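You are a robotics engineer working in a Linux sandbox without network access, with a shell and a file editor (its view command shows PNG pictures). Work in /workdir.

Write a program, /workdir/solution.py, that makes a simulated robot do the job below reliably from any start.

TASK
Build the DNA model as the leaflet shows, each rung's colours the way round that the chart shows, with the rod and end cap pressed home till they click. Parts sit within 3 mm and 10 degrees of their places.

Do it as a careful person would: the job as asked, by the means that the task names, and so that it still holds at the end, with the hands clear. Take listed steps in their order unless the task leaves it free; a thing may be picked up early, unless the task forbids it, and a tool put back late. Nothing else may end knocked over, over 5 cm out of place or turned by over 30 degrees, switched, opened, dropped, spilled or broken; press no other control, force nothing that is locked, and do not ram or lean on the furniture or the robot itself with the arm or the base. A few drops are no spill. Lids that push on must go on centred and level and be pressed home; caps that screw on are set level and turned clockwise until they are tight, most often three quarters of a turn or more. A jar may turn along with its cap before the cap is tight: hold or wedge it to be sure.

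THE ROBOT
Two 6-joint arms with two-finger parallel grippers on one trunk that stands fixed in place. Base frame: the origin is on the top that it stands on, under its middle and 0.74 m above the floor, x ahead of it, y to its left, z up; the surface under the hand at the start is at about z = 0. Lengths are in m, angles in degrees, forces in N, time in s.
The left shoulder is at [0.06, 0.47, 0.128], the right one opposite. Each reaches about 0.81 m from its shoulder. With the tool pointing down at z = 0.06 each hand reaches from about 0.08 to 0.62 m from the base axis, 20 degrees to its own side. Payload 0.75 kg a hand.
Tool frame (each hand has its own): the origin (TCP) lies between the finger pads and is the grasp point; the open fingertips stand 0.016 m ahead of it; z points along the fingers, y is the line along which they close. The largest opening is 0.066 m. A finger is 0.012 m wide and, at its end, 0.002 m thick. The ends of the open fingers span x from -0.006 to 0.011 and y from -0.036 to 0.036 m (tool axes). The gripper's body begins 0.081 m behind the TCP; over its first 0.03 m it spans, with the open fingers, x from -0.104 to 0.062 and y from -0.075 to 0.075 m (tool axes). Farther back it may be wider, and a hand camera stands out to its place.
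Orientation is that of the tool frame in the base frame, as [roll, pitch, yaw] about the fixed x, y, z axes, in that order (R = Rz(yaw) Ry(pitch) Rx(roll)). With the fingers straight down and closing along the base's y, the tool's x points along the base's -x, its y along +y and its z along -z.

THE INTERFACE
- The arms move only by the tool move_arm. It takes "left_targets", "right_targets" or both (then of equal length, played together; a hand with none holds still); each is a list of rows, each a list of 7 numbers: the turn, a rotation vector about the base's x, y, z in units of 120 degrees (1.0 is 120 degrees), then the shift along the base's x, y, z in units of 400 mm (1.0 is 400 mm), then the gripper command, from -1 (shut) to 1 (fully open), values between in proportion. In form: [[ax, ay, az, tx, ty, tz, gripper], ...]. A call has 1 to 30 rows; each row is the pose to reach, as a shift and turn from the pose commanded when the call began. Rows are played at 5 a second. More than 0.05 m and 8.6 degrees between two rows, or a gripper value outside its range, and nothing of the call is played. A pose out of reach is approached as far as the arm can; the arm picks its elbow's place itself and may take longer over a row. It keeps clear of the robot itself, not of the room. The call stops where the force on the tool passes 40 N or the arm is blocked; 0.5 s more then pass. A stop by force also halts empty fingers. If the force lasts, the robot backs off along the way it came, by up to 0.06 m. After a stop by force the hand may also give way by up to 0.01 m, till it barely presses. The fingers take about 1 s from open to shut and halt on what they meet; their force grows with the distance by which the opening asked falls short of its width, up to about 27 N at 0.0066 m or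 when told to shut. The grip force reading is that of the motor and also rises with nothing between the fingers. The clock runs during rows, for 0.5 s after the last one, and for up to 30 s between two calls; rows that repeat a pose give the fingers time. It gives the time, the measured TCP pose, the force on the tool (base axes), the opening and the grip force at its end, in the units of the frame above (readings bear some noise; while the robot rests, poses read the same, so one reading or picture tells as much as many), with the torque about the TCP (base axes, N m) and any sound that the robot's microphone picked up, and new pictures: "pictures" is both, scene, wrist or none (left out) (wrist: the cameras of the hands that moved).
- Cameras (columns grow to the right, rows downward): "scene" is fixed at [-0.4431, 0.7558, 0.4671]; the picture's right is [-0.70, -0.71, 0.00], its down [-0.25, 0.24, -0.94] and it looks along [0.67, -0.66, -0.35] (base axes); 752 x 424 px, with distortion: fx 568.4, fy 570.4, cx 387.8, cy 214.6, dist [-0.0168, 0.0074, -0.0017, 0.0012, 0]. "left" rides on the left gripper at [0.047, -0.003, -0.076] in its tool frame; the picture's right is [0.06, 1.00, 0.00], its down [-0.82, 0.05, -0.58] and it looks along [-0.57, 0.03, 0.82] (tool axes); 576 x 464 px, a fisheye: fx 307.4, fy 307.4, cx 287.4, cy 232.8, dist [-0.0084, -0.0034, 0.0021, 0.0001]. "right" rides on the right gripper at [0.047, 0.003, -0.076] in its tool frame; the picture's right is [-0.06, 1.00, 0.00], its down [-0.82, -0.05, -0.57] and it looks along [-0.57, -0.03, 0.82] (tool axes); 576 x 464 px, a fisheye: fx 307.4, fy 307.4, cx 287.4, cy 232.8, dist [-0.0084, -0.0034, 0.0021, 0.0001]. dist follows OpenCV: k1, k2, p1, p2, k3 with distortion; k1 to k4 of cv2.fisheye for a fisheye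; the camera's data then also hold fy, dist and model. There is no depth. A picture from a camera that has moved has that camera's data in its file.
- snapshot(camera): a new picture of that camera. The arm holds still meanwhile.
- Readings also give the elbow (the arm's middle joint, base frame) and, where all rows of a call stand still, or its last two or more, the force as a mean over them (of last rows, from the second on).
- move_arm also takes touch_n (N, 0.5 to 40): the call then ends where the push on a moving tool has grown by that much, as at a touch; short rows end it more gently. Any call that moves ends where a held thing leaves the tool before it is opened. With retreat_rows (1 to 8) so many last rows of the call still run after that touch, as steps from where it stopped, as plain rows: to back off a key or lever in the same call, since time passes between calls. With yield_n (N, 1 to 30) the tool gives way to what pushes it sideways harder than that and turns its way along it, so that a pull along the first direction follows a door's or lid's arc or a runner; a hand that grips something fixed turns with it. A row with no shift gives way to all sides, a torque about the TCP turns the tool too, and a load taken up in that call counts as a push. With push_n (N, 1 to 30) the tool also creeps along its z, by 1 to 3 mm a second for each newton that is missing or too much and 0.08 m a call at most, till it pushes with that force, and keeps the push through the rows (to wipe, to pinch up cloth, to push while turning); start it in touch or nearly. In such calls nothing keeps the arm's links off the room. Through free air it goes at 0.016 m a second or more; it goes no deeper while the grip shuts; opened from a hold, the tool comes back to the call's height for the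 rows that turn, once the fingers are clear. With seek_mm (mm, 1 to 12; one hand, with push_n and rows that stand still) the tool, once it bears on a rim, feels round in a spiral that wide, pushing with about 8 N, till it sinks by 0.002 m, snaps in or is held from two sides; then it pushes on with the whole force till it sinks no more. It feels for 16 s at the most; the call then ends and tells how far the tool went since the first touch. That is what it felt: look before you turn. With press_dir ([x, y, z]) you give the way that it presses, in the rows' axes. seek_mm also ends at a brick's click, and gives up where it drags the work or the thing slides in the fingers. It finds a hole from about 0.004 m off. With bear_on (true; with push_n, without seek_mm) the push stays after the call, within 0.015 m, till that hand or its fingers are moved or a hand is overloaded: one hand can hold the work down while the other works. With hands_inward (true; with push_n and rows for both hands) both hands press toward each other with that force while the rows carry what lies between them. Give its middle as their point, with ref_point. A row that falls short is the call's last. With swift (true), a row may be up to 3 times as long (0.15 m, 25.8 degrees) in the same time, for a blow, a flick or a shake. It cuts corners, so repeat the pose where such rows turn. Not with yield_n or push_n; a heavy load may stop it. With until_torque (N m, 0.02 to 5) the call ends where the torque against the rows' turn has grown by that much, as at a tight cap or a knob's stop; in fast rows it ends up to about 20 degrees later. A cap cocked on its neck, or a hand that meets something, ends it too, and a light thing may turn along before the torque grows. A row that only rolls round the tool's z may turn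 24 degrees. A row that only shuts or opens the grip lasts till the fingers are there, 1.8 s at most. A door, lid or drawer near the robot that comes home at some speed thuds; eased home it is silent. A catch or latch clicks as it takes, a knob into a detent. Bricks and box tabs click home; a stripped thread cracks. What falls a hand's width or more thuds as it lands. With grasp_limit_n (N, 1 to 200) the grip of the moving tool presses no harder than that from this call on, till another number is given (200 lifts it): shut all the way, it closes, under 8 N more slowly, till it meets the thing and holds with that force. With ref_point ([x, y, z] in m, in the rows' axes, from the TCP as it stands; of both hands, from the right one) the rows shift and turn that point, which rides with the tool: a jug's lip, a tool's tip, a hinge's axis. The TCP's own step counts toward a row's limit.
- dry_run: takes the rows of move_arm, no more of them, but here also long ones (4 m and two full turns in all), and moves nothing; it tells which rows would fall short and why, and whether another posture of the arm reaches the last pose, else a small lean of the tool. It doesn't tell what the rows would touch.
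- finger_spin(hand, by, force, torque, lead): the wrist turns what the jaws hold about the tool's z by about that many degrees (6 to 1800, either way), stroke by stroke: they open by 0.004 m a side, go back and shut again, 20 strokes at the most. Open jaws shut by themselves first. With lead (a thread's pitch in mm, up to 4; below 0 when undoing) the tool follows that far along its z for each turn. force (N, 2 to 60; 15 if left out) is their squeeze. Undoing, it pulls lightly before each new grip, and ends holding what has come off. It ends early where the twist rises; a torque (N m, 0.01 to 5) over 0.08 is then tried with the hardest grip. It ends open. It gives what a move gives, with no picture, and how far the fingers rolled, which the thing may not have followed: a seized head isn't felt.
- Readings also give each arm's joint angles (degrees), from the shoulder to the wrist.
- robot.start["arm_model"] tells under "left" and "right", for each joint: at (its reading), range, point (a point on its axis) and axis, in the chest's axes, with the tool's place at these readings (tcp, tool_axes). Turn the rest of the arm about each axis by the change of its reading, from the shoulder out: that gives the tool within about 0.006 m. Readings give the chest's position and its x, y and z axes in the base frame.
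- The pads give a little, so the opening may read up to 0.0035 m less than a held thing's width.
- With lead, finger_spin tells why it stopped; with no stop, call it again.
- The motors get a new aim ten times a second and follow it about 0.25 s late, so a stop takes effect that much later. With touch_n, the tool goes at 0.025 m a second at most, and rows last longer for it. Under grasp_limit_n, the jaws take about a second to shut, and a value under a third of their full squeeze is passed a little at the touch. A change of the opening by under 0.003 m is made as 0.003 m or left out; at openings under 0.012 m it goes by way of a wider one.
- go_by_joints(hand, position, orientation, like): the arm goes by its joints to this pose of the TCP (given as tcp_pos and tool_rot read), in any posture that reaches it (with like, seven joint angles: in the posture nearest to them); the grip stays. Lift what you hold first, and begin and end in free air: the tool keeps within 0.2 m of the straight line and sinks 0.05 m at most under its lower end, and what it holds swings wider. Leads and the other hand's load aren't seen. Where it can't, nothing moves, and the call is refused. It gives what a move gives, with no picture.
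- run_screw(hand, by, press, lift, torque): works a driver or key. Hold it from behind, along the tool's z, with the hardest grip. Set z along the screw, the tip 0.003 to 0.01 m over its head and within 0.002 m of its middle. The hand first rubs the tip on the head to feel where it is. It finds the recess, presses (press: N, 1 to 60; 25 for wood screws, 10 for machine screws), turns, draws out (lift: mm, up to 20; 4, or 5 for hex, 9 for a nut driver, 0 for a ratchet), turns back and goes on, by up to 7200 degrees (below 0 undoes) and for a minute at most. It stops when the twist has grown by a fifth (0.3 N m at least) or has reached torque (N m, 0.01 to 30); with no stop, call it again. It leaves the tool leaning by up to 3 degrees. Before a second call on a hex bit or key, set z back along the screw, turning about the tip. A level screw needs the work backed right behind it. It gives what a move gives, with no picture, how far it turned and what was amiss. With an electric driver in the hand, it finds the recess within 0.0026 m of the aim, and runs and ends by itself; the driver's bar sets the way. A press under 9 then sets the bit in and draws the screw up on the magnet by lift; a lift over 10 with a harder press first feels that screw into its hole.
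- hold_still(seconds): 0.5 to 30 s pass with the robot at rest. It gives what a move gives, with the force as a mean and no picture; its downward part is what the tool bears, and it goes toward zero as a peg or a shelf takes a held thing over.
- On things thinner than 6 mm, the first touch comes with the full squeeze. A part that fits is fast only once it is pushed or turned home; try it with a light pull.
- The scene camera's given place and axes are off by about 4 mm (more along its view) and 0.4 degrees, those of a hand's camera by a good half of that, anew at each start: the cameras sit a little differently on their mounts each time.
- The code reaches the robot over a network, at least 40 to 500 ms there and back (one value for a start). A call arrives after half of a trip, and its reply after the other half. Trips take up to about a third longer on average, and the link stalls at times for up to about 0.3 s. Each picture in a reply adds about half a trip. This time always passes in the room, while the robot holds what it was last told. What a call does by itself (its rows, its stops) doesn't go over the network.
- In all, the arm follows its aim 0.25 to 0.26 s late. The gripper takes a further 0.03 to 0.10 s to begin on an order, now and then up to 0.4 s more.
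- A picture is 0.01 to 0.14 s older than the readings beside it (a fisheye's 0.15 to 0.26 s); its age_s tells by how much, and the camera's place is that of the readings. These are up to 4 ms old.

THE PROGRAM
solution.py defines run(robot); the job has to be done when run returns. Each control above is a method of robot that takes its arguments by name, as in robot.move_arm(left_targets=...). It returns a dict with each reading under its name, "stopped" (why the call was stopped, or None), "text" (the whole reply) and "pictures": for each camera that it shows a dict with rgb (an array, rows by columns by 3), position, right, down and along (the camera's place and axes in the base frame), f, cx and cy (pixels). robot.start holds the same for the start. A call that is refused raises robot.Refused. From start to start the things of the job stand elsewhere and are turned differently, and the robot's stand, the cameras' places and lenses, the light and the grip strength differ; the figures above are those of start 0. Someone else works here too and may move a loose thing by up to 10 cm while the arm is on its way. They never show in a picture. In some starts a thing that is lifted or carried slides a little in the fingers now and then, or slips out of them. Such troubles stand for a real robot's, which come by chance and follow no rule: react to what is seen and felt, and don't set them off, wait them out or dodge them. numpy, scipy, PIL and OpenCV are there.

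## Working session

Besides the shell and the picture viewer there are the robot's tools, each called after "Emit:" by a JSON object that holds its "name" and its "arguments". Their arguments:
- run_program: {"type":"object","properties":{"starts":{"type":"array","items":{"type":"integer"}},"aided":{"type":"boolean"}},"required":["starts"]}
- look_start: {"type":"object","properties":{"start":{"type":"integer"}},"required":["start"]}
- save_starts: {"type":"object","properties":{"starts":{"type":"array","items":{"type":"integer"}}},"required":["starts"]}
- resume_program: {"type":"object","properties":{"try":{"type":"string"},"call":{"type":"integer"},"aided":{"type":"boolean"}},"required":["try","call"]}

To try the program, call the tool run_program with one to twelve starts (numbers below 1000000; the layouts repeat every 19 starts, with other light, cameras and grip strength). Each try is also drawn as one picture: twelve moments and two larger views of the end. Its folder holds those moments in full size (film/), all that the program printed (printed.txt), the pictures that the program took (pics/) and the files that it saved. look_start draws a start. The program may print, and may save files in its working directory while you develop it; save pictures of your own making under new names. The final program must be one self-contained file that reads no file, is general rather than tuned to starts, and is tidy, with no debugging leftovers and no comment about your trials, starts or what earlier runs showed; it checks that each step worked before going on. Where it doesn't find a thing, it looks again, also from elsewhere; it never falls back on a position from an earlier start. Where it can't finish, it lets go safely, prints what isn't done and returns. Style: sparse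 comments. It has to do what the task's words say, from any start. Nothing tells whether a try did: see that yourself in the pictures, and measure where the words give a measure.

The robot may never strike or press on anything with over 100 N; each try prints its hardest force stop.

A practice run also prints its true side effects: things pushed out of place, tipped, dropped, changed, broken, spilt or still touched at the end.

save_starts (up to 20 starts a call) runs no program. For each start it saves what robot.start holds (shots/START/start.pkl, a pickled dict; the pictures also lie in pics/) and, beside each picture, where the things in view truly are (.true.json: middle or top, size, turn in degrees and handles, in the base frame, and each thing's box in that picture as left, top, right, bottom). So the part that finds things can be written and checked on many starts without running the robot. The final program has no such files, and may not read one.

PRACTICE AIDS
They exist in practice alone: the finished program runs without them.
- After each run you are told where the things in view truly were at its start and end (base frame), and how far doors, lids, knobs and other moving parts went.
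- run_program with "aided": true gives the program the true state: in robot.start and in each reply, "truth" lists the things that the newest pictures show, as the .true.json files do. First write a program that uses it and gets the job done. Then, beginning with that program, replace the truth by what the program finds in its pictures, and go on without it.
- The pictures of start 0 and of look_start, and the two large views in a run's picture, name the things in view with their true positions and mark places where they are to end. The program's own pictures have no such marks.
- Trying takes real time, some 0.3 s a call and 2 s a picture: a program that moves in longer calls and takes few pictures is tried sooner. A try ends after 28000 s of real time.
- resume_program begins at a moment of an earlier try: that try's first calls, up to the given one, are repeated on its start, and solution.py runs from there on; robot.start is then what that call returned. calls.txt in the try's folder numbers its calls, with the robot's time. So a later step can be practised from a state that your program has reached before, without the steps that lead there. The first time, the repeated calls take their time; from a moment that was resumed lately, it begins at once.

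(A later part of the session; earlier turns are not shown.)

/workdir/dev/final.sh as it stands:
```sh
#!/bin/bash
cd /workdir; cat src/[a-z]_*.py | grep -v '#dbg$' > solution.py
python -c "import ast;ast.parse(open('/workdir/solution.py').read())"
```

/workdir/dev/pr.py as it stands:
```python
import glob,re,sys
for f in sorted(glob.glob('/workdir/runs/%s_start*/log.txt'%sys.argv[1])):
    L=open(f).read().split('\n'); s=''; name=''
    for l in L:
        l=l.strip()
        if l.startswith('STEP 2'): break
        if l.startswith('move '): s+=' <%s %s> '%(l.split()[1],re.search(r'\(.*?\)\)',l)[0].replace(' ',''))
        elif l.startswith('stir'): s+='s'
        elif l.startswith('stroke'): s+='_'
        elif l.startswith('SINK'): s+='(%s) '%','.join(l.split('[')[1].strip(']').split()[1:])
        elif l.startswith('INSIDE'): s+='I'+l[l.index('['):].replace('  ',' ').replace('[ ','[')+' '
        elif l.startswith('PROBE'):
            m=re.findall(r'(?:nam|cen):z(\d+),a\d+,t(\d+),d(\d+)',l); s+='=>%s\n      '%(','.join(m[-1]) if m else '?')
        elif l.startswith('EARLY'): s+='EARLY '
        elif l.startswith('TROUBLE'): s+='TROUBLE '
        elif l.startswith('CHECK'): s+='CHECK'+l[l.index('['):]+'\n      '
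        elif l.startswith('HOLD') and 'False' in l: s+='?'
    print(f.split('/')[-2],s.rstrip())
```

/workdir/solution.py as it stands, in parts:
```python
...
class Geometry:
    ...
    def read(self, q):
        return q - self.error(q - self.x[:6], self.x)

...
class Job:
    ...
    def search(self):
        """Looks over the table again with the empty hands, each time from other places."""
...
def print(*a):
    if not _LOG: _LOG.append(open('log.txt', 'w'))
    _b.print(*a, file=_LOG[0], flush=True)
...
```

Emit:
{"name": "run_program", "arguments": {"starts": [126,127,128,129,131,132,133,134,135,136,137,138], "aided": true}}

```text
start 126: the program ran to its end; ended at 1359 s after 667 calls; force stops 0; side effects: none; picture: runs/066_start126/film.png
truly, at the start (base frame, m): model foot middle [0.228, -0.04, 0.017], turned 0.0 degrees; black spacer middle [0.248, 0.165, 0.01], turned -174.0 degrees; red and green rung middle [0.252, -0.252, 0.012], turned 176.0 degrees; red and green rung middle [0.468, 0.358, 0.012], turned -125.0 degrees; yellow and blue rung middle [0.158, 0.109, 0.012], turned 75.0 degrees; yellow and blue rung middle [0.318, 0.087, 0.012], turned -164.0 degrees; yellow and blue rung middle [0.387, -0.085, 0.012], turned -170.0 degrees; red and green rung middle [0.222, 0.366, 0.012], turned -161.0 degrees; yellow and blue rung middle [0.358, -0.168, 0.012], turned 169.0 degrees; red and green rung middle [0.228, 0.273, 0.012], turned 4.0 degrees; red and green rung middle [0.442, 0.225, 0.012], turned 9.0 degrees; yellow and blue rung middle [0.203, -0.156, 0.012], turned -3.0 degrees; yellow and blue rung middle [0.436, -0.306, 0.012], turned -38.0 degrees; red and green rung middle [0.126, -0.301, 0.012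], turned -124.0 degrees; name plate middle [0.405, -0.419, 0.043], turned 1.0 degrees; centre rod middle [0.478, -0.418, 0.13], turned -89.0 degrees
truly, at the end (base frame, m): model foot middle [0.228, -0.04, 0.017], turned 0.0 degrees; black spacer middle [0.228, -0.04, 0.04], turned 144.0 degrees; red and green rung middle [0.228, -0.04, 0.057], turned 0.0 degrees; red and green rung middle [0.228, -0.04, 0.137], turned 180.0 degrees; yellow and blue rung middle [0.228, -0.04, 0.089], turned 73.0 degrees; yellow and blue rung middle [0.228, -0.04, 0.105], turned -72.0 degrees; yellow and blue rung middle [0.228, -0.04, 0.217], turned 0.0 degrees; red and green rung middle [0.228, -0.04, 0.233], turned 36.0 degrees; yellow and blue rung middle [0.228, -0.04, 0.153], turned -143.0 degrees; red and green rung middle [0.228, -0.04, 0.073], turned -143.0 degrees; red and green rung middle [0.228, -0.04, 0.185], turned 108.0 degrees; yellow and blue rung middle [0.228, -0.04, 0.121], turned -36.0 degrees; yellow and blue rung middle [0.228, -0.04, 0.201], turned 144.0 degrees; red and green rung middle [0.228, -0.04, 0.169], turned 72.0 degrees; name plate middle [0.229, -0.085, 0.028], turned 0.0 degrees; end cap middle [0.228, -0.04, 0.254], turned 37.0 degrees
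16 steps; ['392:red:stopped in row 20 (right hand): the held thing left the tool; the comm']

start 127: the program ran to its end; ended at 1184 s after 694 calls; force stops 0; side effects: none; picture: runs/066_start127/film.png
truly, at the start (base frame, m): model foot middle [0.248, -0.016, 0.017], turned 107.0 degrees; black spacer middle [0.311, 0.298, 0.01], turned 0.0 degrees; red and green rung middle [0.278, -0.243, 0.012], turned -179.0 degrees; red and green rung middle [0.403, 0.318, 0.012], turned 158.0 degrees; yellow and blue rung middle [0.172, 0.217, 0.012], turned -14.0 degrees; yellow and blue rung middle [0.445, -0.041, 0.012], turned 9.0 degrees; yellow and blue rung middle [0.437, -0.317, 0.012], turned 1.0 degrees; red and green rung middle [0.351, 0.155, 0.012], turned 106.0 degrees; yellow and blue rung middle [0.432, -0.139, 0.012], turned -176.0 degrees; red and green rung middle [0.197, 0.351, 0.012], turned -72.0 degrees; red and green rung middle [0.459, 0.122, 0.012], turned -126.0 degrees; yellow and blue rung middle [0.258, -0.161, 0.012], turned 159.0 degrees; yellow and blue rung middle [0.42, -0.234, 0.012], turned 22.0 degrees; red and green rung middle [0.199, -0.389, 0.012], turned 93.0 degrees; name plate middle [0.397, -0.406, 0.043], turned -4.0 degrees; centre rod middle [0.47, -0.411, 0.13], turned -94.0 degrees
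truly, at the end (base frame, m): model foot middle [0.248, -0.016, 0.017], turned 107.0 degrees; black spacer middle [0.248, -0.016, 0.04], turned -109.0 degrees; red and green rung middle [0.248, -0.016, 0.057], turned 106.0 degrees; red and green rung middle [0.248, -0.016, 0.137], turned -73.0 degrees; yellow and blue rung middle [0.248, -0.017, 0.105], turned 34.0 degrees; yellow and blue rung middle [0.248, -0.016, 0.201], turned -108.0 degrees; yellow and blue rung middle [0.248, -0.016, 0.217], turned 108.0 degrees; red and green rung middle [0.248, -0.016, 0.233], turned 143.0 degrees; yellow and blue rung middle [0.248, -0.016, 0.153], turned -37.0 degrees; red and green rung middle [0.248, -0.016, 0.169], turned 179.0 degrees; red and green rung middle [0.248, -0.016, 0.073], turned -38.0 degrees; yellow and blue rung middle [0.248, -0.017, 0.089], turned 179.0 degrees; yellow and blue rung middle [0.249, -0.017, 0.121], turned 71.0 degrees; red and green rung middle [0.248, -0.016, 0.185], turned -144.0 degrees; name plate middle [0.293, -0.002, 0.028], turned 107.0 degrees; end cap middle [0.248, -0.016, 0.254], turned 14.0 degrees
16 steps; ['145:red:stopped in row 6 (right hand): the held thing left the tool; the comma', '575:red:it is not in sight']

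start 128: the program ran to its end; ended at 828 s after 499 calls; force stops 0; side effects: none; picture: runs/066_start128/film.png
truly, at the start (base frame, m): model foot middle [0.234, 0.02, 0.017], turned -90.0 degrees; black spacer middle [0.259, 0.504, 0.01], turned -61.0 degrees; red and green rung middle [0.244, -0.258, 0.012], turned 106.0 degrees; red and green rung middle [0.374, 0.315, 0.012], turned 1.0 degrees; yellow and blue rung middle [0.142, 0.249, 0.012], turned -23.0 degrees; yellow and blue rung middle [0.366, 0.168, 0.012], turned -174.0 degrees; yellow and blue rung middle [0.363, -0.295, 0.012], turned 1.0 degrees; red and green rung middle [0.199, 0.154, 0.012], turned -171.0 degrees; yellow and blue rung middle [0.366, -0.069, 0.012], turned -65.0 degrees; red and green rung middle [0.224, 0.374, 0.012], turned 85.0 degrees; red and green rung middle [0.3, 0.244, 0.012], turned 6.0 degrees; yellow and blue rung middle [0.199, -0.119, 0.012], turned -22.0 degrees; yellow and blue rung middle [0.382, -0.193, 0.012], turned -19.0 degrees; red and green rung middle [0.098, -0.307, 0.012], turned -70.0 degrees; name plate middle [0.304, -0.395, 0.043], turned 1.0 degrees; centre rod middle [0.377, -0.393, 0.13], turned -89.0 degrees
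truly, at the end (base frame, m): model foot middle [0.234, 0.02, 0.017], turned -90.0 degrees; black spacer middle [0.234, 0.02, 0.04], turned 54.0 degrees; red and green rung middle [0.234, 0.02, 0.233], turned -54.0 degrees; red and green rung middle [0.234, 0.02, 0.185], turned 18.0 degrees; yellow and blue rung middle [0.234, 0.02, 0.121], turned -126.0 degrees; yellow and blue rung middle [0.234, 0.02, 0.105], turned -162.0 degrees; yellow and blue rung middle [0.234, 0.02, 0.201], turned 54.0 degrees; red and green rung middle [0.234, 0.02, 0.057], turned -90.0 degrees; yellow and blue rung middle [0.234, 0.02, 0.217], turned -90.0 degrees; red and green rung middle [0.234, 0.02, 0.169], turned -18.0 degrees; red and green rung middle [0.234, 0.02, 0.137], turned 90.0 degrees; yellow and blue rung middle [0.234, 0.02, 0.089], turned -18.0 degrees; yellow and blue rung middle [0.234, 0.02, 0.153], turned 126.0 degrees; red and green rung middle [0.234, 0.02, 0.073], turned 126.0 degrees; name plate middle [0.188, 0.02, 0.028], turned -90.0 degrees; end cap middle [0.234, 0.02, 0.254], turned 163.0 degrees
16 steps;

start 129: the program ran to its end; ended at 991 s after 538 calls; force stops 0; side effects: none; picture: runs/066_start129/film.png
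truly, at the start (base frame, m): model foot middle [0.173, 0.015, 0.017], turned -111.0 degrees; black spacer middle [0.131, 0.354, 0.01], turned 152.0 degrees; red and green rung middle [0.04, -0.18, 0.012], turned 160.0 degrees; red and green rung middle [0.426, 0.403, 0.012], turned -74.0 degrees; yellow and blue rung middle [0.347, 0.019, 0.012], turned -162.0 degrees; yellow and blue rung middle [0.274, 0.198, 0.012], turned -67.0 degrees; yellow and blue rung middle [0.399, -0.293, 0.012], turned -7.0 degrees; red and green rung middle [0.394, 0.265, 0.012], turned 157.0 degrees; yellow and blue rung middle [0.382, -0.107, 0.012], turned 17.0 degrees; red and green rung middle [0.04, 0.234, 0.012], turned -142.0 degrees; red and green rung middle [0.251, 0.495, 0.012], turned 1.0 degrees; yellow and blue rung middle [0.242, -0.161, 0.012], turned -162.0 degrees; yellow and blue rung middle [0.392, -0.215, 0.012], turned -2.0 degrees; red and green rung middle [0.175, -0.344, 0.012], turned -92.0 degrees; name plate middle [0.322, -0.385, 0.043], turned -7.0 degrees; centre rod middle [0.394, -0.394, 0.13], turned -97.0 degrees
truly, at the end (base frame, m): model foot middle [0.173, 0.015, 0.017], turned -111.0 degrees; black spacer middle [0.172, 0.015, 0.04], turned -147.0 degrees; red and green rung middle [0.173, 0.015, 0.073], turned 105.0 degrees; red and green rung middle [0.173, 0.015, 0.057], turned -111.0 degrees; yellow and blue rung middle [0.173, 0.014, 0.105], turned 175.0 degrees; yellow and blue rung middle [0.173, 0.014, 0.121], turned -150.0 degrees; yellow and blue rung middle [0.173, 0.015, 0.201], turned 33.0 degrees; red and green rung middle [0.173, 0.015, 0.185], turned -3.0 degrees; yellow and blue rung middle [0.173, 0.015, 0.217],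 turned -111.0 degrees; red and green rung middle [0.173, 0.015, 0.169], turned -39.0 degrees; red and green rung middle [0.173, 0.014, 0.137], turned 67.0 degrees; yellow and blue rung middle [0.172, 0.014, 0.089], turned -40.0 degrees; yellow and blue rung middle [0.173, 0.014, 0.153], turned 104.0 degrees; red and green rung middle [0.172, 0.015, 0.233], turned -74.0 degrees; name plate middle [0.13, 0.031, 0.028], turned -111.0 degrees; end cap middle [0.173, 0.015, 0.254], turned -10.0 degrees
16 steps;

start 131: the program ran to its end; ended at 1030 s after 515 calls; force stops 0; side effects: none; picture: runs/066_start131/film.png
truly, at the start (base frame, m): model foot middle [0.192, -0.039, 0.017], turned 72.0 degrees; black spacer middle [0.242, 0.221, 0.01], turned -119.0 degrees; red and green rung middle [0.277, -0.244, 0.012], turned 167.0 degrees; red and green rung middle [0.419, 0.299, 0.012], turned 67.0 degrees; yellow and blue rung middle [0.325, -0.017, 0.012], turned -85.0 degrees; yellow and blue rung middle [0.371, 0.433, 0.012], turned 147.0 degrees; yellow and blue rung middle [0.426, -0.376, 0.012], turned -5.0 degrees; red and green rung middle [0.294, 0.109, 0.012], turned 172.0 degrees; yellow and blue rung middle [0.421, -0.139, 0.012], turned -180.0 degrees; red and green rung middle [0.153, 0.127, 0.012], turned 144.0 degrees; red and green rung middle [0.438, 0.17, 0.012], turned 24.0 degrees; yellow and blue rung middle [0.441, -0.026, 0.012], turned -112.0 degrees; yellow and blue rung middle [0.428, -0.28, 0.012], turned -2.0 degrees; red and green rung middle [0.287, -0.357, 0.012], turned -26.0 degrees; name plate middle [0.258, -0.467, 0.043], turned 5.0 degrees; centre rod middle [0.33, -0.461, 0.13], turned -85.0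 degrees
truly, at the end (base frame, m): model foot middle [0.192, -0.039, 0.017], turned 72.0 degrees; red and green rung middle [0.192, -0.039, 0.185], turned 180.0 degrees; red and green rung middle [0.192, -0.039, 0.057], turned 72.0 degrees; yellow and blue rung middle [0.192, -0.039, 0.105], turned 0.0 degrees; yellow and blue rung middle [0.192, -0.039, 0.121], turned 36.0 degrees; yellow and blue rung middle [0.192, -0.039, 0.089], turned 144.0 degrees; red and green rung middle [0.192, -0.039, 0.137], turned -108.0 degrees; yellow and blue rung middle [0.193, -0.039, 0.153], turned -72.0 degrees; red and green rung middle [0.193, -0.039, 0.169], turned 144.0 degrees; red and green rung middle [0.192, -0.039, 0.233], turned 108.0 degrees; yellow and blue rung middle [0.192, -0.039, 0.201], turned -144.0 degrees; yellow and blue rung middle [0.192, -0.039, 0.217], turned 72.0 degrees; red and green rung middle [0.192, -0.039, 0.073], turned -72.0 degrees; name plate middle [0.236, -0.052, 0.028], turned 72.0 degrees; end cap middle [0.192, -0.039, 0.254], turned 35.0 degrees; parts block middle [0.284, -0.465, 0.017], turned -85.0 degrees
16 steps;

start 132: the program ran to its end; ended at 1053 s after 609 calls; force stops 0; side effects: none; picture: runs/066_start132/film.png
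truly, at the start (base frame, m): model foot middle [0.256, -0.023, 0.017], turned 107.0 degrees; black spacer middle [0.367, 0.467, 0.01], turned -45.0 degrees; red and green rung middle [0.27, -0.254, 0.012], turned -172.0 degrees; red and green rung middle [0.145, 0.168, 0.012], turned 173.0 degrees; yellow and blue rung middle [0.292, 0.202, 0.012], turned -25.0 degrees; yellow and blue rung middle [0.377, 0.365, 0.012], turned 175.0 degrees; yellow and blue rung middle [0.427, -0.306, 0.012], turned -127.0 degrees; red and green rung middle [0.279, 0.115, 0.012], turned 3.0 degrees; yellow and blue rung middle [0.42, -0.193, 0.012], turned 177.0 degrees; red and green rung middle [0.202, 0.4, 0.012], turned -145.0 degrees; red and green rung middle [0.421, 0.15, 0.012], turned 112.0 degrees; yellow and blue rung middle [0.278, -0.154, 0.012], turned 179.0 degrees; yellow and blue rung middle [0.42, -0.114, 0.012], turned -166.0 degrees; red and green rung middle [0.282, -0.35, 0.012], turned 8.0 degrees; name plate middle [0.265, -0.451, 0.043], turned -25.0 degrees; centre rod middle [0.331, -0.482, 0.13], turned -115.0 degrees
truly, at the end (base frame, m): model foot middle [0.256, -0.023, 0.017], turned 107.0 degrees; black spacer middle [0.257, -0.023, 0.04], turned -110.0 degrees; red and green rung middle [0.256, -0.023, 0.137], turned -73.0 degrees; red and green rung middle [0.256, -0.024, 0.073], turned -38.0 degrees; yellow and blue rung middle [0.256, -0.023, 0.105], turned 34.0 degrees; yellow and blue rung middle [0.256, -0.023, 0.121], turned 70.0 degrees; yellow and blue rung middle [0.256, -0.023, 0.201], turned -110.0 degrees; red and green rung middle [0.257, -0.024, 0.057], turned 106.0 degrees; yellow and blue rung middle [0.257, -0.023,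 0.153], turned -38.0 degrees; red and green rung middle [0.256, -0.023, 0.185], turned -146.0 degrees; red and green rung middle [0.256, -0.024, 0.233], turned 143.0 degrees; yellow and blue rung middle [0.256, -0.024, 0.089], turned 178.0 degrees; yellow and blue rung middle [0.256, -0.023, 0.217], turned 106.0 degrees; red and green rung middle [0.256, -0.023, 0.169], turned 178.0 degrees; name plate middle [0.301, -0.009, 0.028], turned -73.0 degrees; centre rod middle [0.256, -0.023, 0.134], turned -27.0 degrees
16 steps; ['147:red:stopped in row 5 (left hand): the held thing left the tool; the comman']

start 133: the program ran to its end; ended at 1095 s after 599 calls; force stops 0; side effects: none; picture: runs/066_start133/film.png
truly, at the start (base frame, m): model foot middle [0.131, -0.013, 0.017], turned 101.0 degrees; black spacer middle [0.362, 0.131, 0.01], turned -149.0 degrees; red and green rung middle [0.141, -0.232, 0.012], turned -167.0 degrees; red and green rung middle [0.349, 0.361, 0.012], turned -85.0 degrees; yellow and blue rung middle [0.152, 0.183, 0.012], turned 5.0 degrees; yellow and blue rung middle [0.317, 0.044, 0.012], turned -9.0 degrees; yellow and blue rung middle [0.34, -0.511, 0.012], turned -34.0 degrees; red and green rung middle [0.179, 0.115, 0.012], turned 3.0 degrees; yellow and blue rung middle [0.303, -0.082, 0.012], turned -58.0 degrees; red and green rung middle [0.202, 0.267, 0.012], turned -1.0 degrees; red and green rung middle [0.324, 0.19, 0.012], turned 0.0 degrees; yellow and blue rung middle [0.116, -0.151, 0.012], turned -2.0 degrees; yellow and blue rung middle [0.314, -0.206, 0.012], turned 166.0 degrees; red and green rung middle [0.029, -0.345, 0.012], turned 2.0 degrees; name plate middle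 [0.238, -0.363, 0.043], turned -13.0 degrees; centre rod middle [0.309, -0.38, 0.13], turned -103.0 degrees
truly, at the end (base frame, m): model foot middle [0.131, -0.013, 0.017], turned 101.0 degrees; black spacer middle [0.131, -0.013, 0.04], turned -115.0 degrees; red and green rung middle [0.131, -0.013, 0.073], turned -44.0 degrees; red and green rung middle [0.131, -0.013, 0.185], turned -151.0 degrees; yellow and blue rung middle [0.131, -0.013, 0.105], turned 26.0 degrees; yellow and blue rung middle [0.131, -0.013, 0.217], turned 101.0 degrees; yellow and blue rung middle [0.131, -0.013, 0.153], turned -43.0 degrees; red and green rung middle [0.131, -0.013, 0.057], turned 100.0 degrees; yellow and blue rung middle [0.131, -0.013, 0.121], turned 63.0 degrees; red and green rung middle [0.131, -0.013, 0.169], turned 173.0 degrees; red and green rung middle [0.131, -0.013, 0.137], turned -80.0 degrees; yellow and blue rung middle [0.131, -0.013, 0.089], turned 171.0 degrees; yellow and blue rung middle [0.131, -0.013, 0.201], turned -115.0 degrees; red and green rung middle [0.131, -0.013, 0.233], turned 137.0 degrees; name plate middle [0.178, -0.004, 0.028], turned -79.0 degrees; end cap middle [0.131, -0.013, 0.254], turned 178.0 degrees
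16 steps;

start 134: the program ran to its end; ended at 980 s after 550 calls; force stops 0; side effects: none; picture: runs/066_start134/film.png
truly, at the start (base frame, m): model foot middle [0.267, -0.002, 0.017], turned -83.0 degrees; black spacer middle [0.403, 0.501, 0.01], turned -86.0 degrees; red and green rung middle [0.24, -0.223, 0.012], turned -169.0 degrees; red and green rung middle [0.138, 0.358, 0.012], turned 5.0 degrees; yellow and blue rung middle [0.281, 0.235, 0.012], turned -6.0 degrees; yellow and blue rung middle [0.424, 0.078, 0.012], turned -80.0 degrees; yellow and blue rung middle [0.383, -0.313, 0.012], turned 1.0 degrees; red and green rung middle [0.273, 0.13, 0.012], turned -4.0 degrees; yellow and blue rung middle [0.385, -0.06, 0.012], turned 89.0 degrees; red and green rung middle [0.297, 0.343, 0.012], turned 21.0 degrees; red and green rung middle [0.423, 0.234, 0.012], turned -18.0 degrees; yellow and blue rung middle [0.276, -0.141, 0.012], turned 171.0 degrees; yellow and blue rung middle [0.433, -0.191, 0.012], turned -10.0 degrees; red and green rung middle [0.177, -0.377, 0.012], turned 81.0 degrees; name plate middle [0.378, -0.4, 0.043], turned -1.0 degrees; centre rod middle [0.451, -0.401, 0.13], turned -91.0 degrees
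truly, at the end (base frame, m): model foot middle [0.267, -0.002, 0.017], turned -83.0 degrees; black spacer middle [0.268, -0.002, 0.04], turned -119.0 degrees; red and green rung middle [0.267, -0.002, 0.057], turned -83.0 degrees; red and green rung middle [0.268, -0.002, 0.233], turned -46.0 degrees; yellow and blue rung middle [0.267, -0.002, 0.089], turned -11.0 degrees; yellow and blue rung middle [0.268, -0.002, 0.217], turned -82.0 degrees; yellow and blue rung middle [0.267, -0.002, 0.201], turned 63.0 degrees; red and green rung middle [0.267, -0.002, 0.137], turned 97.0 degrees; yellow and blue rung middle [0.267, -0.002, 0.121], turned -118.0 degrees; red and green rung middle [0.268, -0.002, 0.073], turned 133.0 degrees; red and green rung middle [0.268, -0.002, 0.169], turned -11.0 degrees; yellow and blue rung middle [0.268, -0.002, 0.105], turned -154.0 degrees; yellow and blue rung middle [0.267, -0.002, 0.153], turned 133.0 degrees; red and green rung middle [0.268, -0.002, 0.185], turned 27.0 degrees; name plate middle [0.221, -0.007, 0.028], turned 97.0 degrees; end cap middle [0.267, -0.002, 0.254], turned -131.0 degrees
16 steps;

start 135: the program ran to its end; ended at 872 s after 526 calls; force stops 0; side effects: none; picture: runs/066_start135/film.png
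truly, at the start (base frame, m): model foot middle [0.239, -0.009, 0.017], turned -96.0 degrees; black spacer middle [0.41, 0.391, 0.01], turned 177.0 degrees; red and green rung middle [0.214, -0.255, 0.012], turned 176.0 degrees; red and green rung middle [0.411, 0.303, 0.012], turned -8.0 degrees; yellow and blue rung middle [0.219, 0.194, 0.012], turned 179.0 degrees; yellow and blue rung middle [0.44, 0.084, 0.012], turned 177.0 degrees; yellow and blue rung middle [0.395, -0.309, 0.012], turned 12.0 degrees; red and green rung middle [0.234, 0.119, 0.012], turned -10.0 degrees; yellow and blue rung middle [0.428, 0.015, 0.012], turned -2.0 degrees; red and green rung middle [0.138, 0.313, 0.012], turned -64.0 degrees; red and green rung middle [0.431, 0.228, 0.012], turned -7.0 degrees; yellow and blue rung middle [0.227, -0.155, 0.012], turned 151.0 degrees; yellow and blue rung middle [0.398, -0.199, 0.012], turned -1.0 degrees; red and green rung middle [0.212, -0.38, 0.012], turned 142.0 degrees; name plate middle [0.351, -0.408, 0.043], turned -11.0 degrees; centre rod middle [0.423, -0.421, 0.13], turned -101.0 degrees
truly, at the end (base frame, m): model foot middle [0.239, -0.009, 0.017], turned -96.0 degrees; black spacer middle [0.239, -0.009, 0.04], turned 49.0 degrees; red and green rung middle [0.239, -0.009, 0.185], turned 13.0 degrees; red and green rung middle [0.239, -0.009, 0.233], turned -59.0 degrees; yellow and blue rung middle [0.239, -0.009, 0.121], turned -132.0 degrees; yellow and blue rung middle [0.239, -0.009, 0.105], turned -167.0 degrees; yellow and blue rung middle [0.239, -0.009, 0.201], turned 48.0 degrees; red and green rung middle [0.239, -0.009, 0.057], turned -94.0 degrees; yellow and blue rung middle [0.239, -0.009, 0.217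], turned -95.0 degrees; red and green rung middle [0.239, -0.009, 0.137], turned 85.0 degrees; red and green rung middle [0.239, -0.009, 0.169], turned -24.0 degrees; yellow and blue rung middle [0.239, -0.009, 0.089], turned -22.0 degrees; yellow and blue rung middle [0.239, -0.009, 0.153], turned 121.0 degrees; red and green rung middle [0.239, -0.009, 0.073], turned 123.0 degrees; name plate middle [0.193, -0.005, 0.028], turned 85.0 degrees; end cap middle [0.239, -0.009, 0.254], turned -32.0 degrees
16 steps;

start 136: the program ran to its end; ended at 1089 s after 564 calls; force stops 0; side effects: none; picture: runs/066_start136/film.png
truly, at the start (base frame, m): model foot middle [0.234, -0.009, 0.017], turned -19.0 degrees; black spacer middle [0.12, 0.298, 0.01], turned -66.0 degrees; red and green rung middle [0.144, -0.169, 0.012], turned -41.0 degrees; red and green rung middle [0.38, 0.407, 0.012], turned 121.0 degrees; yellow and blue rung middle [0.283, 0.137, 0.012], turned 8.0 degrees; yellow and blue rung middle [0.437, 0.091, 0.012], turned 170.0 degrees; yellow and blue rung middle [0.443, -0.264, 0.012], turned 10.0 degrees; red and green rung middle [0.418, 0.207, 0.012], turned 77.0 degrees; yellow and blue rung middle [0.397, -0.044, 0.012], turned -127.0 degrees; red and green rung middle [0.217, 0.438, 0.012], turned -161.0 degrees; red and green rung middle [0.142, 0.174, 0.012], turned -119.0 degrees; yellow and blue rung middle [0.395, -0.149, 0.012], turned 0.0 degrees; yellow and blue rung middle [0.442, -0.529, 0.012], turned 9.0 degrees; red and green rung middle [0.256, -0.416, 0.012], turned 95.0 degrees; name plate middle [0.406, -0.406, 0.043], turned 5.0 degrees; centre rod middle [0.479, -0.4, 0.13], turned -85.0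 degrees
truly, at the end (base frame, m): model foot middle [0.234, -0.009, 0.017], turned -19.0 degrees; black spacer middle [0.234, -0.009, 0.04], turned 125.0 degrees; red and green rung middle [0.234, -0.009, 0.057], turned -19.0 degrees; red and green rung middle [0.234, -0.009, 0.137], turned 160.0 degrees; yellow and blue rung middle [0.234, -0.009, 0.105], turned -92.0 degrees; yellow and blue rung middle [0.234, -0.009, 0.201], turned 124.0 degrees; yellow and blue rung middle [0.234, -0.009, 0.089], turned 53.0 degrees; red and green rung middle [0.234, -0.009, 0.169], turned 53.0 degrees; yellow and blue rung middle [0.234, -0.009, 0.121], turned -56.0 degrees; red and green rung middle [0.234, -0.009, 0.233], turned 17.0 degrees; red and green rung middle [0.234, -0.009, 0.185], turned 88.0 degrees; yellow and blue rung middle [0.234, -0.009, 0.153], turned -164.0 degrees; yellow and blue rung middle [0.234, -0.009, 0.217], turned -20.0 degrees; red and green rung middle [0.234, -0.009, 0.073], turned -163.0 degrees; name plate middle [0.219, -0.053, 0.028], turned -19.0 degrees; end cap middle [0.234, -0.009, 0.254], turned 74.0 degrees
16 steps;

start 137: the program ran to its end; ended at 1085 s after 576 calls; force stops 0; side effects: none; picture: runs/066_start137/film.png
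truly, at the start (base frame, m): model foot middle [0.421, 0.037, 0.017], turned -100.0 degrees; black spacer middle [0.203, 0.395, 0.01], turned -20.0 degrees; red and green rung middle [0.288, -0.196, 0.012], turned -85.0 degrees; red and green rung middle [0.388, 0.305, 0.012], turned -4.0 degrees; yellow and blue rung middle [0.421, 0.495, 0.012], turned -170.0 degrees; yellow and blue rung middle [0.432, 0.169, 0.012], turned -173.0 degrees; yellow and blue rung middle [0.323, -0.468, 0.012], turned 38.0 degrees; red and green rung middle [0.395, 0.39, 0.012], turned -159.0 degrees; yellow and blue rung middle [0.436, -0.116, 0.012], turned 179.0 degrees; red and green rung middle [0.147, 0.286, 0.012], turned 111.0 degrees; red and green rung middle [0.424, 0.24, 0.012], turned 0.0 degrees; yellow and blue rung middle [0.221, 0.016, 0.012], turned -118.0 degrees; yellow and blue rung middle [0.464, -0.206, 0.012], turned -4.0 degrees; red and green rung middle [0.2, -0.327, 0.012], turned -77.0 degrees; name plate middle [0.387, -0.342, 0.043], turned 34.0 degrees; centre rod middle [0.447, -0.301, 0.13], turned -56.0 degrees
truly, at the end (base frame, m): model foot middle [0.421, 0.037, 0.017], turned -100.0 degrees; black spacer middle [0.421, 0.037, 0.04], turned -136.0 degrees; red and green rung middle [0.421, 0.037, 0.137], turned 81.0 degrees; red and green rung middle [0.421, 0.037, 0.233], turned -59.0 degrees; yellow and blue rung middle [0.421, 0.037, 0.201], turned 46.0 degrees; yellow and blue rung middle [0.421, 0.037, 0.105], turned -172.0 degrees; yellow and blue rung middle [0.421, 0.037, 0.217], turned -97.0 degrees; red and green rung middle [0.421, 0.037, 0.073], turned 116.0 degrees; yellow and blue rung middle [0.422, 0.037, 0.121], turned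 -136.0 degrees; red and green rung middle [0.421, 0.037, 0.057], turned -100.0 degrees; red and green rung middle [0.421, 0.037, 0.169], turned -28.0 degrees; yellow and blue rung middle [0.421, 0.037, 0.089], turned -28.0 degrees; yellow and blue rung middle [0.422, 0.037, 0.153], turned 117.0 degrees; red and green rung middle [0.421, 0.037, 0.185], turned 9.0 degrees; name plate middle [0.374, 0.046, 0.028], turned 80.0 degrees; end cap middle [0.421, 0.037, 0.254], turned -97.0 degrees
16 steps;

start 138: the program ran to its end; ended at 1342 s after 676 calls; force stops 0; side effects: none; picture: runs/066_start138/film.png
truly, at the start (base frame, m): model foot middle [0.139, 0.047, 0.017], turned -90.0 degrees; black spacer middle [0.251, 0.345, 0.01], turned -87.0 degrees; red and green rung middle [0.232, -0.214, 0.012], turned -14.0 degrees; red and green rung middle [0.406, 0.276, 0.012], turned -126.0 degrees; yellow and blue rung middle [0.251, 0.273, 0.012], turned 3.0 degrees; yellow and blue rung middle [0.404, 0.173, 0.012], turned 174.0 degrees; yellow and blue rung middle [0.376, -0.272, 0.012], turned -3.0 degrees; red and green rung middle [0.251, 0.187, 0.012], turned -25.0 degrees; yellow and blue rung middle [0.383, -0.119, 0.012], turned -13.0 degrees; red and green rung middle [0.408, 0.403, 0.012], turned 179.0 degrees; red and green rung middle [0.364, 0.031, 0.012], turned -111.0 degrees; yellow and blue rung middle [0.162, -0.103, 0.012], turned 149.0 degrees; yellow and blue rung middle [0.389, -0.195, 0.012], turned -1.0 degrees; red and green rung middle [0.201, -0.377, 0.012], turned -103.0 degrees; name plate middle [0.336, -0.356, 0.043], turned -6.0 degrees; centre rod middle [0.408, -0.363, 0.13], turned -96.0 degrees
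truly, at the end (base frame, m): model foot middle [0.139, 0.046, 0.017], turned -90.0 degrees; black spacer middle [0.139, 0.047, 0.04], turned -125.0 degrees; red and green rung middle [0.139, 0.047, 0.073], turned 128.0 degrees; red and green rung middle [0.139, 0.047, 0.169], turned -17.0 degrees; yellow and blue rung middle [0.139, 0.047, 0.105], turned -161.0 degrees; yellow and blue rung middle [0.139, 0.046, 0.217], turned -89.0 degrees; yellow and blue rung middle [0.139, 0.046, 0.201], turned 55.0 degrees; red and green rung middle [0.139, 0.047, 0.057], turned -88.0 degrees; yellow and blue rung middle [0.139, 0.046, 0.089], turned -17.0 degrees; red and green rung middle [0.139, 0.046, 0.185], turned 19.0 degrees; red and green rung middle [0.139, 0.046, 0.233], turned -54.0 degrees; yellow and blue rung middle [0.139, 0.047, 0.121], turned -126.0 degrees; yellow and blue rung middle [0.139, 0.047, 0.153], turned 126.0 degrees; red and green rung middle [0.139, 0.046, 0.137], turned 90.0 degrees; name plate middle [0.092, 0.047, 0.028], turned -90.0 degrees; end cap middle [0.139, 0.046, 0.254], turned -114.0 degrees
16 steps; ['376:red:stopped in row 6 (right hand): the held thing left the tool; the comma', '592:red:it is not in sight']
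```

```bash
cd /workdir; python3 dev/chk.py 066 | cut -c1-330; python3 dev/pr.py 066 | tr -s ' ' | cut -c1-200
```

```text
066_start126 L12 worst 1 [] [('nam', 11, 0, 3, 45), ('bla', 30, 144, 0, 0), ('cen', 12, 347, 0, 0)] feet 1 stirs 1 regrips 0 moves 24 ['TROUBLE red stopped in row 20 (right hand): the held thing left the to', 'LOST red [ 0.209 -0.145  0.194] 0.0']
066_start127 L13 worst 1 [] [('nam', 11, 0, 0, 47), ('bla', 30, 144, 0, 0), ('cen', 12, 240, 0, 0), ('end', 243, 267, 0, 0)] feet 1 stirs 0 regrips 1 moves 23 ['TROUBLE red stopped in row 6 (right hand): the held thing left the too', 'LOST red [0.338 0.082 0.191] 0.0', 'TROUBLE red it is not in sight']
066_start128 L14 worst 0 [] [('nam', 11, 0, 0, 46), ('bla', 30, 144, 0, 0), ('cen', 12, 81, 0, 0)] feet 1 stirs 2 regrips 0 moves 19 []
066_start129 L15 worst 3 [] [('nam', 11, 0, 0, 46), ('cen', 12, 30, 0, 0), ('end', 243, 101, 0, 0)] feet 1 stirs 0 regrips 0 moves 21 []
066_start131 L17 worst 0 [] [('nam', 11, 0, 0, 46), ('bla', 30, 144, 0, 0), ('cen', 12, 285, 0, 0)] feet 1 stirs 0 regrips 0 moves 19 []
066_start132 L18 worst 1 [] [('nam', 11, 180, 0, 47), ('bla', 30, 143, 0, 1), ('cen', 12, 226, 0, 0)] feet 1 stirs 0 regrips 0 moves 23 ['TROUBLE red stopped in row 5 (left hand): the held thing left the tool', 'LOST red [0.425 0.148 0.109] 0.0']
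066_start133 L0 worst 3 [] [('nam', 11, 180, 8, 48), ('bla', 30, 144, 0, 0), ('cen', 12, 180, 0, 0)] feet 1 stirs 2 regrips 0 moves 22 []
066_start134 L1 worst 2 [] [('nam', 11, 180, 0, 46), ('bla', 30, 324, 0, 1), ('cen', 12, 60, 0, 0)] feet 1 stirs 0 regrips 0 moves 21 []
066_start135 L2 worst 3 [] [('nam', 11, 181, 0, 46), ('bla', 30, 145, 0, 0), ('cen', 12, 79, 0, 0)] feet 1 stirs 1 regrips 0 moves 18 []
066_start136 L3 worst 1 [] [('nam', 11, 0, 0, 46), ('bla', 30, 144, 0, 0), ('cen', 12, 14, 0, 0)] feet 1 stirs 0 regrips 0 moves 22 []
066_start137 L4 worst 5 [] [('nam', 11, 180, 8, 48), ('bla', 30, 324, 0, 0), ('cen', 12, 111, 0, 0)] feet 1 stirs 0 regrips 1 moves 22 []
066_start138 L5 worst 2 [] [('nam', 11, 0, 0, 47), ('bla', 30, 325, 0, 1), ('cen', 12, 61, 0, 0), ('end', 243, 336, 0, 0)] feet ['[0.139, 0.046] -90', '[0.139, 0.047] -90'] stirs 0 regrips 0 moves 25 ['TROUBLE red stopped in row 6 (right hand): the held thing left the too', 'LOST red [0.374 0.034 0.127] 0.0', 'TROUBLE red it is 
066_start126 <plate (0,112,(22,0,24))> s(0.,-9.4) ?I[1.5 -0.4 -0.1] CHECK[ 0. -0.6 -0.6 -4.1 0.2 -0.1] False
 <rod (0,44,(0,0,42))> (0.,-10.8) I[-0.4 0.2 6.5] CHECK[-0.1 0.1 -0. 0.3 0. 0. ] True
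066_start127 <plate (0,112,(22,0,24))> (0.,-10.5) I[-1.5 0.1 -0.3] CHECK[ 0.2 -0.9 -1.1 -1.6 -0.3 -0.7] False
 <rod (0,44,(0,0,42))> (0.,-11.3) I[-1. -0.7 6.5] CHECK[ 0. -0.1 -0.1 0.5 -0.1 0. ] True
066_start128 <plate (0,90,(-22,0,24))> s(0.,-9.7) I[-1.4 0.3 -0. ] CHECK[-0.6 -0.9 -0.6 -0.4 0.1 -0.2] False
 <rod (0,44,(0,0,42))> s(0.,-9.6) I[-1.2 -0.3 7.7] CHECK[-0. -0. 0. 0.1 -0.2 -0. ] True
066_start129 <plate (0,90,(-22,0,24))> (0.,-10.7) I[1.4 0.4 -1.5] CHECK[-0.7 -0.5 -0.7 -0.5 -0.6 -0.6] False
 <rod (0,44,(0,0,42))> (0.,-11.3) I[-0.9 -0.1 7.1] CHECK[-0. -0.3 0. 0.1 -0. -0. ] True
066_start131 <plate (0,107,(22,0,24))> (0.,-9.2) ?I[1.6 -0.1 0.5] CHECK[-0.5 -1. -0.8 0.1 -0.3 -0.5] False
 <rod (0,44,(0,0,42))> (0.,-10.7) I[-1. -0.6 7.2] CHECK[-0. -0. 0. 0.4 -0.2 0. ] True
066_start132 <plate (0,90,(-12,0,24))> (0.,-10.5) I[-0.4 0.9 -0.6] CHECK[-0.6 -0.9 -1.1 -1.8 -0.2 -0. ] False
 <rod (0,44,(0,0,42))> (0.,-10.7) I[-0.7 -0.3 6.9] CHECK[-0. -0.1 -0.2 0.2 -0.3 0. ] True
066_start133 <plate (0,90,(-12,0,24))> (0.,-9.1) I[-0.7 -0.1 0.7] CHECK[-0.2 -1.1 -0.3 -5.8 0.6 0.9] False
 <rod (0,44,(0,0,42))> ss(0.,-9.3) ?I[-3.6 -0.2 8.5] CHECK[-0.2 1. -0. 1.2 -1.5 0. ] True
066_start134 <plate (0,112,(22,0,24))> (0.,-9.9) ?I[-1.4 -0.8 -0.3] CHECK[-0. -0.9 -0.3 -2.4 0.1 -0.6] False
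 <rod (0,44,(0,0,42))> (0.,-10.8) I[-0.8 -0.8 6.3] CHECK[-0.1 -0.1 0. 0.5 -0.3 -0. ] True
066_start135 <plate (0,117,(12,0,24))> (0.,-7.7) I[0. 0.6 1.4] CHECK[ 0.3 -0.8 -1. -0.4 -0.5 0.3] False
 <rod (0,44,(0,0,42))> s(0.,-9.4) I[0. 0.1 8.3] CHECK[-0. -0.1 0. 0. -0.4 -0. ] True
066_start136 <plate (0,112,(22,0,24))> (0.,-9.2) ?I[1.3 0.2 0.6] CHECK[-0.3 -0.1 -2. 1.1 0.1 0.5] False
 <rod (0,44,(0,0,42))> (0.,-12.1) I[2.9 -0.8 2.8] CHECK[-0.1 0.3 0. -0.1 -0.2 -0. ] True
066_start137 <plate (0,112,(22,0,24))> (0.,-8.6) ?I[1.6 0.2 0.8] CHECK[-0.6 0.3 0.2 6.7 0. -0.4] False
 <rod (0,44,(0,0,42))> (0.,-9.7) I[-0.9 -0.6 8.3] CHECK[-0.2 -0.2 -1.1 0.3 -0. 0. ] True
066_start138 <plate (0,90,(-22,0,24))> (0.,-8.7) I[-2.1 0.4 1. ] CHECK[-0.5 -0.4 -0.4 -1.4 -0.2 0.1] False
 <rod (0,44,(0,0,42))> (0.,-10.4) I[-1.4 0.2 7.8] CHECK[ 0. 0.1 -0. 0.1 -0.5 0. ] True
```

```bash
cd /workdir; grep -h "^END" runs/0[456]*_start*/log.txt | grep -o "nam:z11,a[0-9]*,t[0-9]*,d[0-9]*" | sed 's/.*,t/t/' | sort | uniq -c | sort -k2 | tr '\n' ';'; echo
dev/final.sh; wc -l solution.py; awk 'length>124{print FILENAME": "FNR": "length}' solution.py; python3 -m pyflakes solution.py 2>&1 | head
python3 - <<'EOF'
import re,ast
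s=open('/workdir/solution.py').read()
t=ast.parse(s)
names=set()
for n in ast.walk(t):
    if isinstance(n,(ast.FunctionDef,ast.ClassDef)): names.add(n.name)
    if isinstance(n,ast.Name) and isinstance(n.ctx,ast.Store): names.add(n.id)
    if isinstance(n,ast.Attribute) and isinstance(n.ctx,ast.Store): names.add(n.attr)
    if isinstance(n,ast.arg): names.add(n.arg)
print([n for n in names if len(re.findall(r'\b'+n+r'\b',s))<2])
print([l for l in s.split('\n') if re.search(r'print\(|open\(|truth|dbg|show\(',l)])
EOF
sed -n 1,30p solution.py; grep -n "def plug" -A50 solution.py
```

```text
     26 t0,d45;     79 t0,d46;     26 t0,d47;      1 t3,d45;      1 t3,d47;      1 t5,d48;      1 t7,d47;      1 t8,d44;      2 t8,d45;      6 t8,d47;      7 t8,d48;      2 t9,d46;      1 t9,d47;
1950 solution.py
python3.13: No module named pyflakes
['run']
['                print(f\'Stopped at the {left[0]}: {error}. Not fitted: {", ".join(left)}.\')']
"""Builds the DNA model: name plate, rod, spacer, twelve rungs and end cap."""
from contextlib import suppress
from copy import copy
from itertools import islice

import cv2
import numpy as np
from scipy import ndimage
from scipy.spatial.transform import Rotation

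MM, DEG = 1e-3, np.pi / 180
SIDES, DOWN = {'left': 1, 'right': -1}, np.array([0, 0, -1])
CIRCLE = np.array([(np.cos(a), np.sin(a), 0) for a in np.arange(16) * np.pi / 8])


class Trouble(Exception):
    """A step did not work."""


# A fit on a poor picture may also fail in its arithmetic.
FAILURES = (Trouble, ValueError, cv2.error)


# ---------------------------------------------------------------- poses and kinematics

def rx(a):
    c, s = np.cos(a), np.sin(a)
    return np.array([[1, 0, 0], [0, c, -s], [0, s, c]])


1700:    def plug(self, arm, seat, rim):
1701-        """Sinks the plate or rod into its opening, stirring it where it catches, and looks that it has not slid down
1702-        outside. A plate that has pivoted in the fingers only gets some way below where it caught."""
1703-        plate = arm.held.kind == 'plate'
1704-        for depth in (6 * MM, 11 * MM):
1705-            target = raised(rim, -depth)
1706-            lag = arm.sink(target)
1707-            self.caught = max(self.caught, lag - depth)
1708-            for radius in STIR:
1709-                if lag > depth / 2:
1710-                    lag = arm.stir(target, radius)
1711-            sunk = lag < depth / 2
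1712-            if not sunk:
1713-                break
1714-        if arm.clicked or not (sunk or plate and lag - depth < self.caught - 4.5 * MM):
1715-            return arm.clicked
1716-        view = arm.look()
1717-        self.see_model(view)
1718-        self.see_hold(arm, view)
1719-        due = self.foot.T @ seat
1720-        x, y, z = move(inv(due), arm.held.p)
1721-        self.nudge = self.nudge - due[:3, :2] @ (x, y) / 5
1722-        return np.hypot(0 if plate else x / 2, y) < (2 if sunk else 1) * MM
1723-
1724-    def enter(self, arm, seat):
1725-        """Sets a part on its opening, and lifts it off again to try anew, till it sinks in."""
1726-        kind = arm.held.kind
1727-        (top, hover), self.caught = mouth(kind, seat), 0
1728-        for guess in GUESSES:
1729-            firm = self.see_hold(arm, self.take_aim(arm, self.tool_at(arm, seat, top + hover)))
1730-            rim = shift(*guess + self.nudge) @ self.tool_at(arm, seat, top)
1731-            reached = kind not in LOOSE or arm.reaches(raised(rim, 12 * MM), self.tool_at(arm, seat, 0))
1732-            if not reached:
1733-                arm.shunned.append(ik(arm.side, self.aim[1]))
1734-            if not (firm and reached):
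1735-                arm.pinch = copy(arm.pinch)
1736-                return False
1737-            stages = [z for z in (hover / MM - 3, 30, 21) if z < hover / MM - 2 and arm.reaches(raised(rim, z * MM))]
1738-            if arm.creep(rim, DOWN, stages + [12, 7, 3.5]) and (
1739-                    arm.sink(raised(rim, -9 * MM)) < 4.5 * MM if kind in LOOSE else self.plug(arm, seat, rim)):
1740-                return True
1741-            if arm.clicked:
1742-                return True
1743-            arm.glide(raised(arm.T, hover + 5 * MM), 8 * MM)
1744-        raise Trouble('it does not go in')
1745-
1746-    def lower(self, arm, seat):
1747-        """Brings a part down to its seat, and presses it home if it is one that clicks."""
1748-        kind, height = arm.held.kind, (arm.held.T - self.foot.T @ seat)[2, 3]
1749-        for left in np.linspace(height, 8 * MM, int(height / .07) + 2)[1:] if height > 14 * MM else ():
1750-            if arm.glide(self.tool_at(arm, seat, left), 6 * MM)[2] < -12 * MM:
```

```bash
cd /workdir; grep "^END" runs/0[456]*_start*/log.txt | grep "nam:z11,a[0-9]*,t9" | cut -c1-120; cp solution.py bak/final_067.py; cat dev/endchk.py; head -c 600 dev/e058.txt
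```

```text
runs/050_start80/log.txt:END foot [0.421, 0.037] -100 | nam:z11,a180,t9,d46 bla:z30,a324,t0,d0 red:z46,a0,t0,d0 red:z62,
runs/062_start112/log.txt:END foot [0.193, -0.038] 73 | nam:z11,a0,t9,d46 cen:z12,a285,t0,d0
runs/062_start118/log.txt:END foot [0.422, 0.038] -100 | nam:z11,a180,t9,d47
import sys
CH=[('r',0),('r',216),('y',72),('y',288),('y',324),('r',180),('y',216),('r',72),('r',108),('y',144),('y',0),('r',36)]
import math
w=lambda a,p=360:(a+p/2)%p-p/2
for line in open(sys.argv[1]):
    if not line.strip(): continue
    n,foot,sp,rungs,plate=[s.strip() for s in line.split('|')]
    fx,fy,fa=map(float,foot.split())
    R=sorted((int(r[1:].split(':')[0]),r[0],float(r.split(':')[1])) for r in rungs.split())
    ok=len(R)==12 and all(z==57+16*k and c==CH[k][0] for k,(z,c,a) in enumerate(R))
    px,py,pa=map(float,plate.split()); c,s=math.cos(math.radians(fa)),math.sin(math.radians(fa))
    print(n,'order/heights ok' if ok else 'WRONG','worst rung turn',max(abs(w(a-fa-CH[k][1])) for k,(z,_,a) in enumerate(R)),'spacer',w(float(sp)-fa-144,180),
      'plate off mm',round(c*(px-fx)+s*(py-fy),1),round(-s*(px-fx)+c*(py-fy)+46.5,1),'turn',w(pa-fa,180))
300|173 15 -111|-147|r73:106 r57:-111 y105:177 y121:-147 y201:33 r185:-3 y217:-111 r169:-38 r137:69 y89:-39 y153:106 r233:-75|130 32 -111
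301|195 36 -88|57|r233:-51 r169:-16 y89:-15 y121:-123 y201:57 r57:-87 y153:129 r185:21 r137:93 y105:-159 y217:-88 r73:128|148 33 -88
302|192 -39 72|-145|r73:-74 r57:71 y105:-4 y121:33 y217:72 r137:-110 y153:-72 r169:144 r185:-180 y201:-144 y89:141 r233:108|237 -53 72
303|256 -23 107|-109|r169:178 r137:-73 y105:34 y121:71 y201:-110 r73:-38 y153:-37 r185:-146 r57:107 y89:178 y217:107 r233:143|300 -10 -73
304|131 -13 101|-115|r73:-45 r185:-151 y105:28 y201:-114
```

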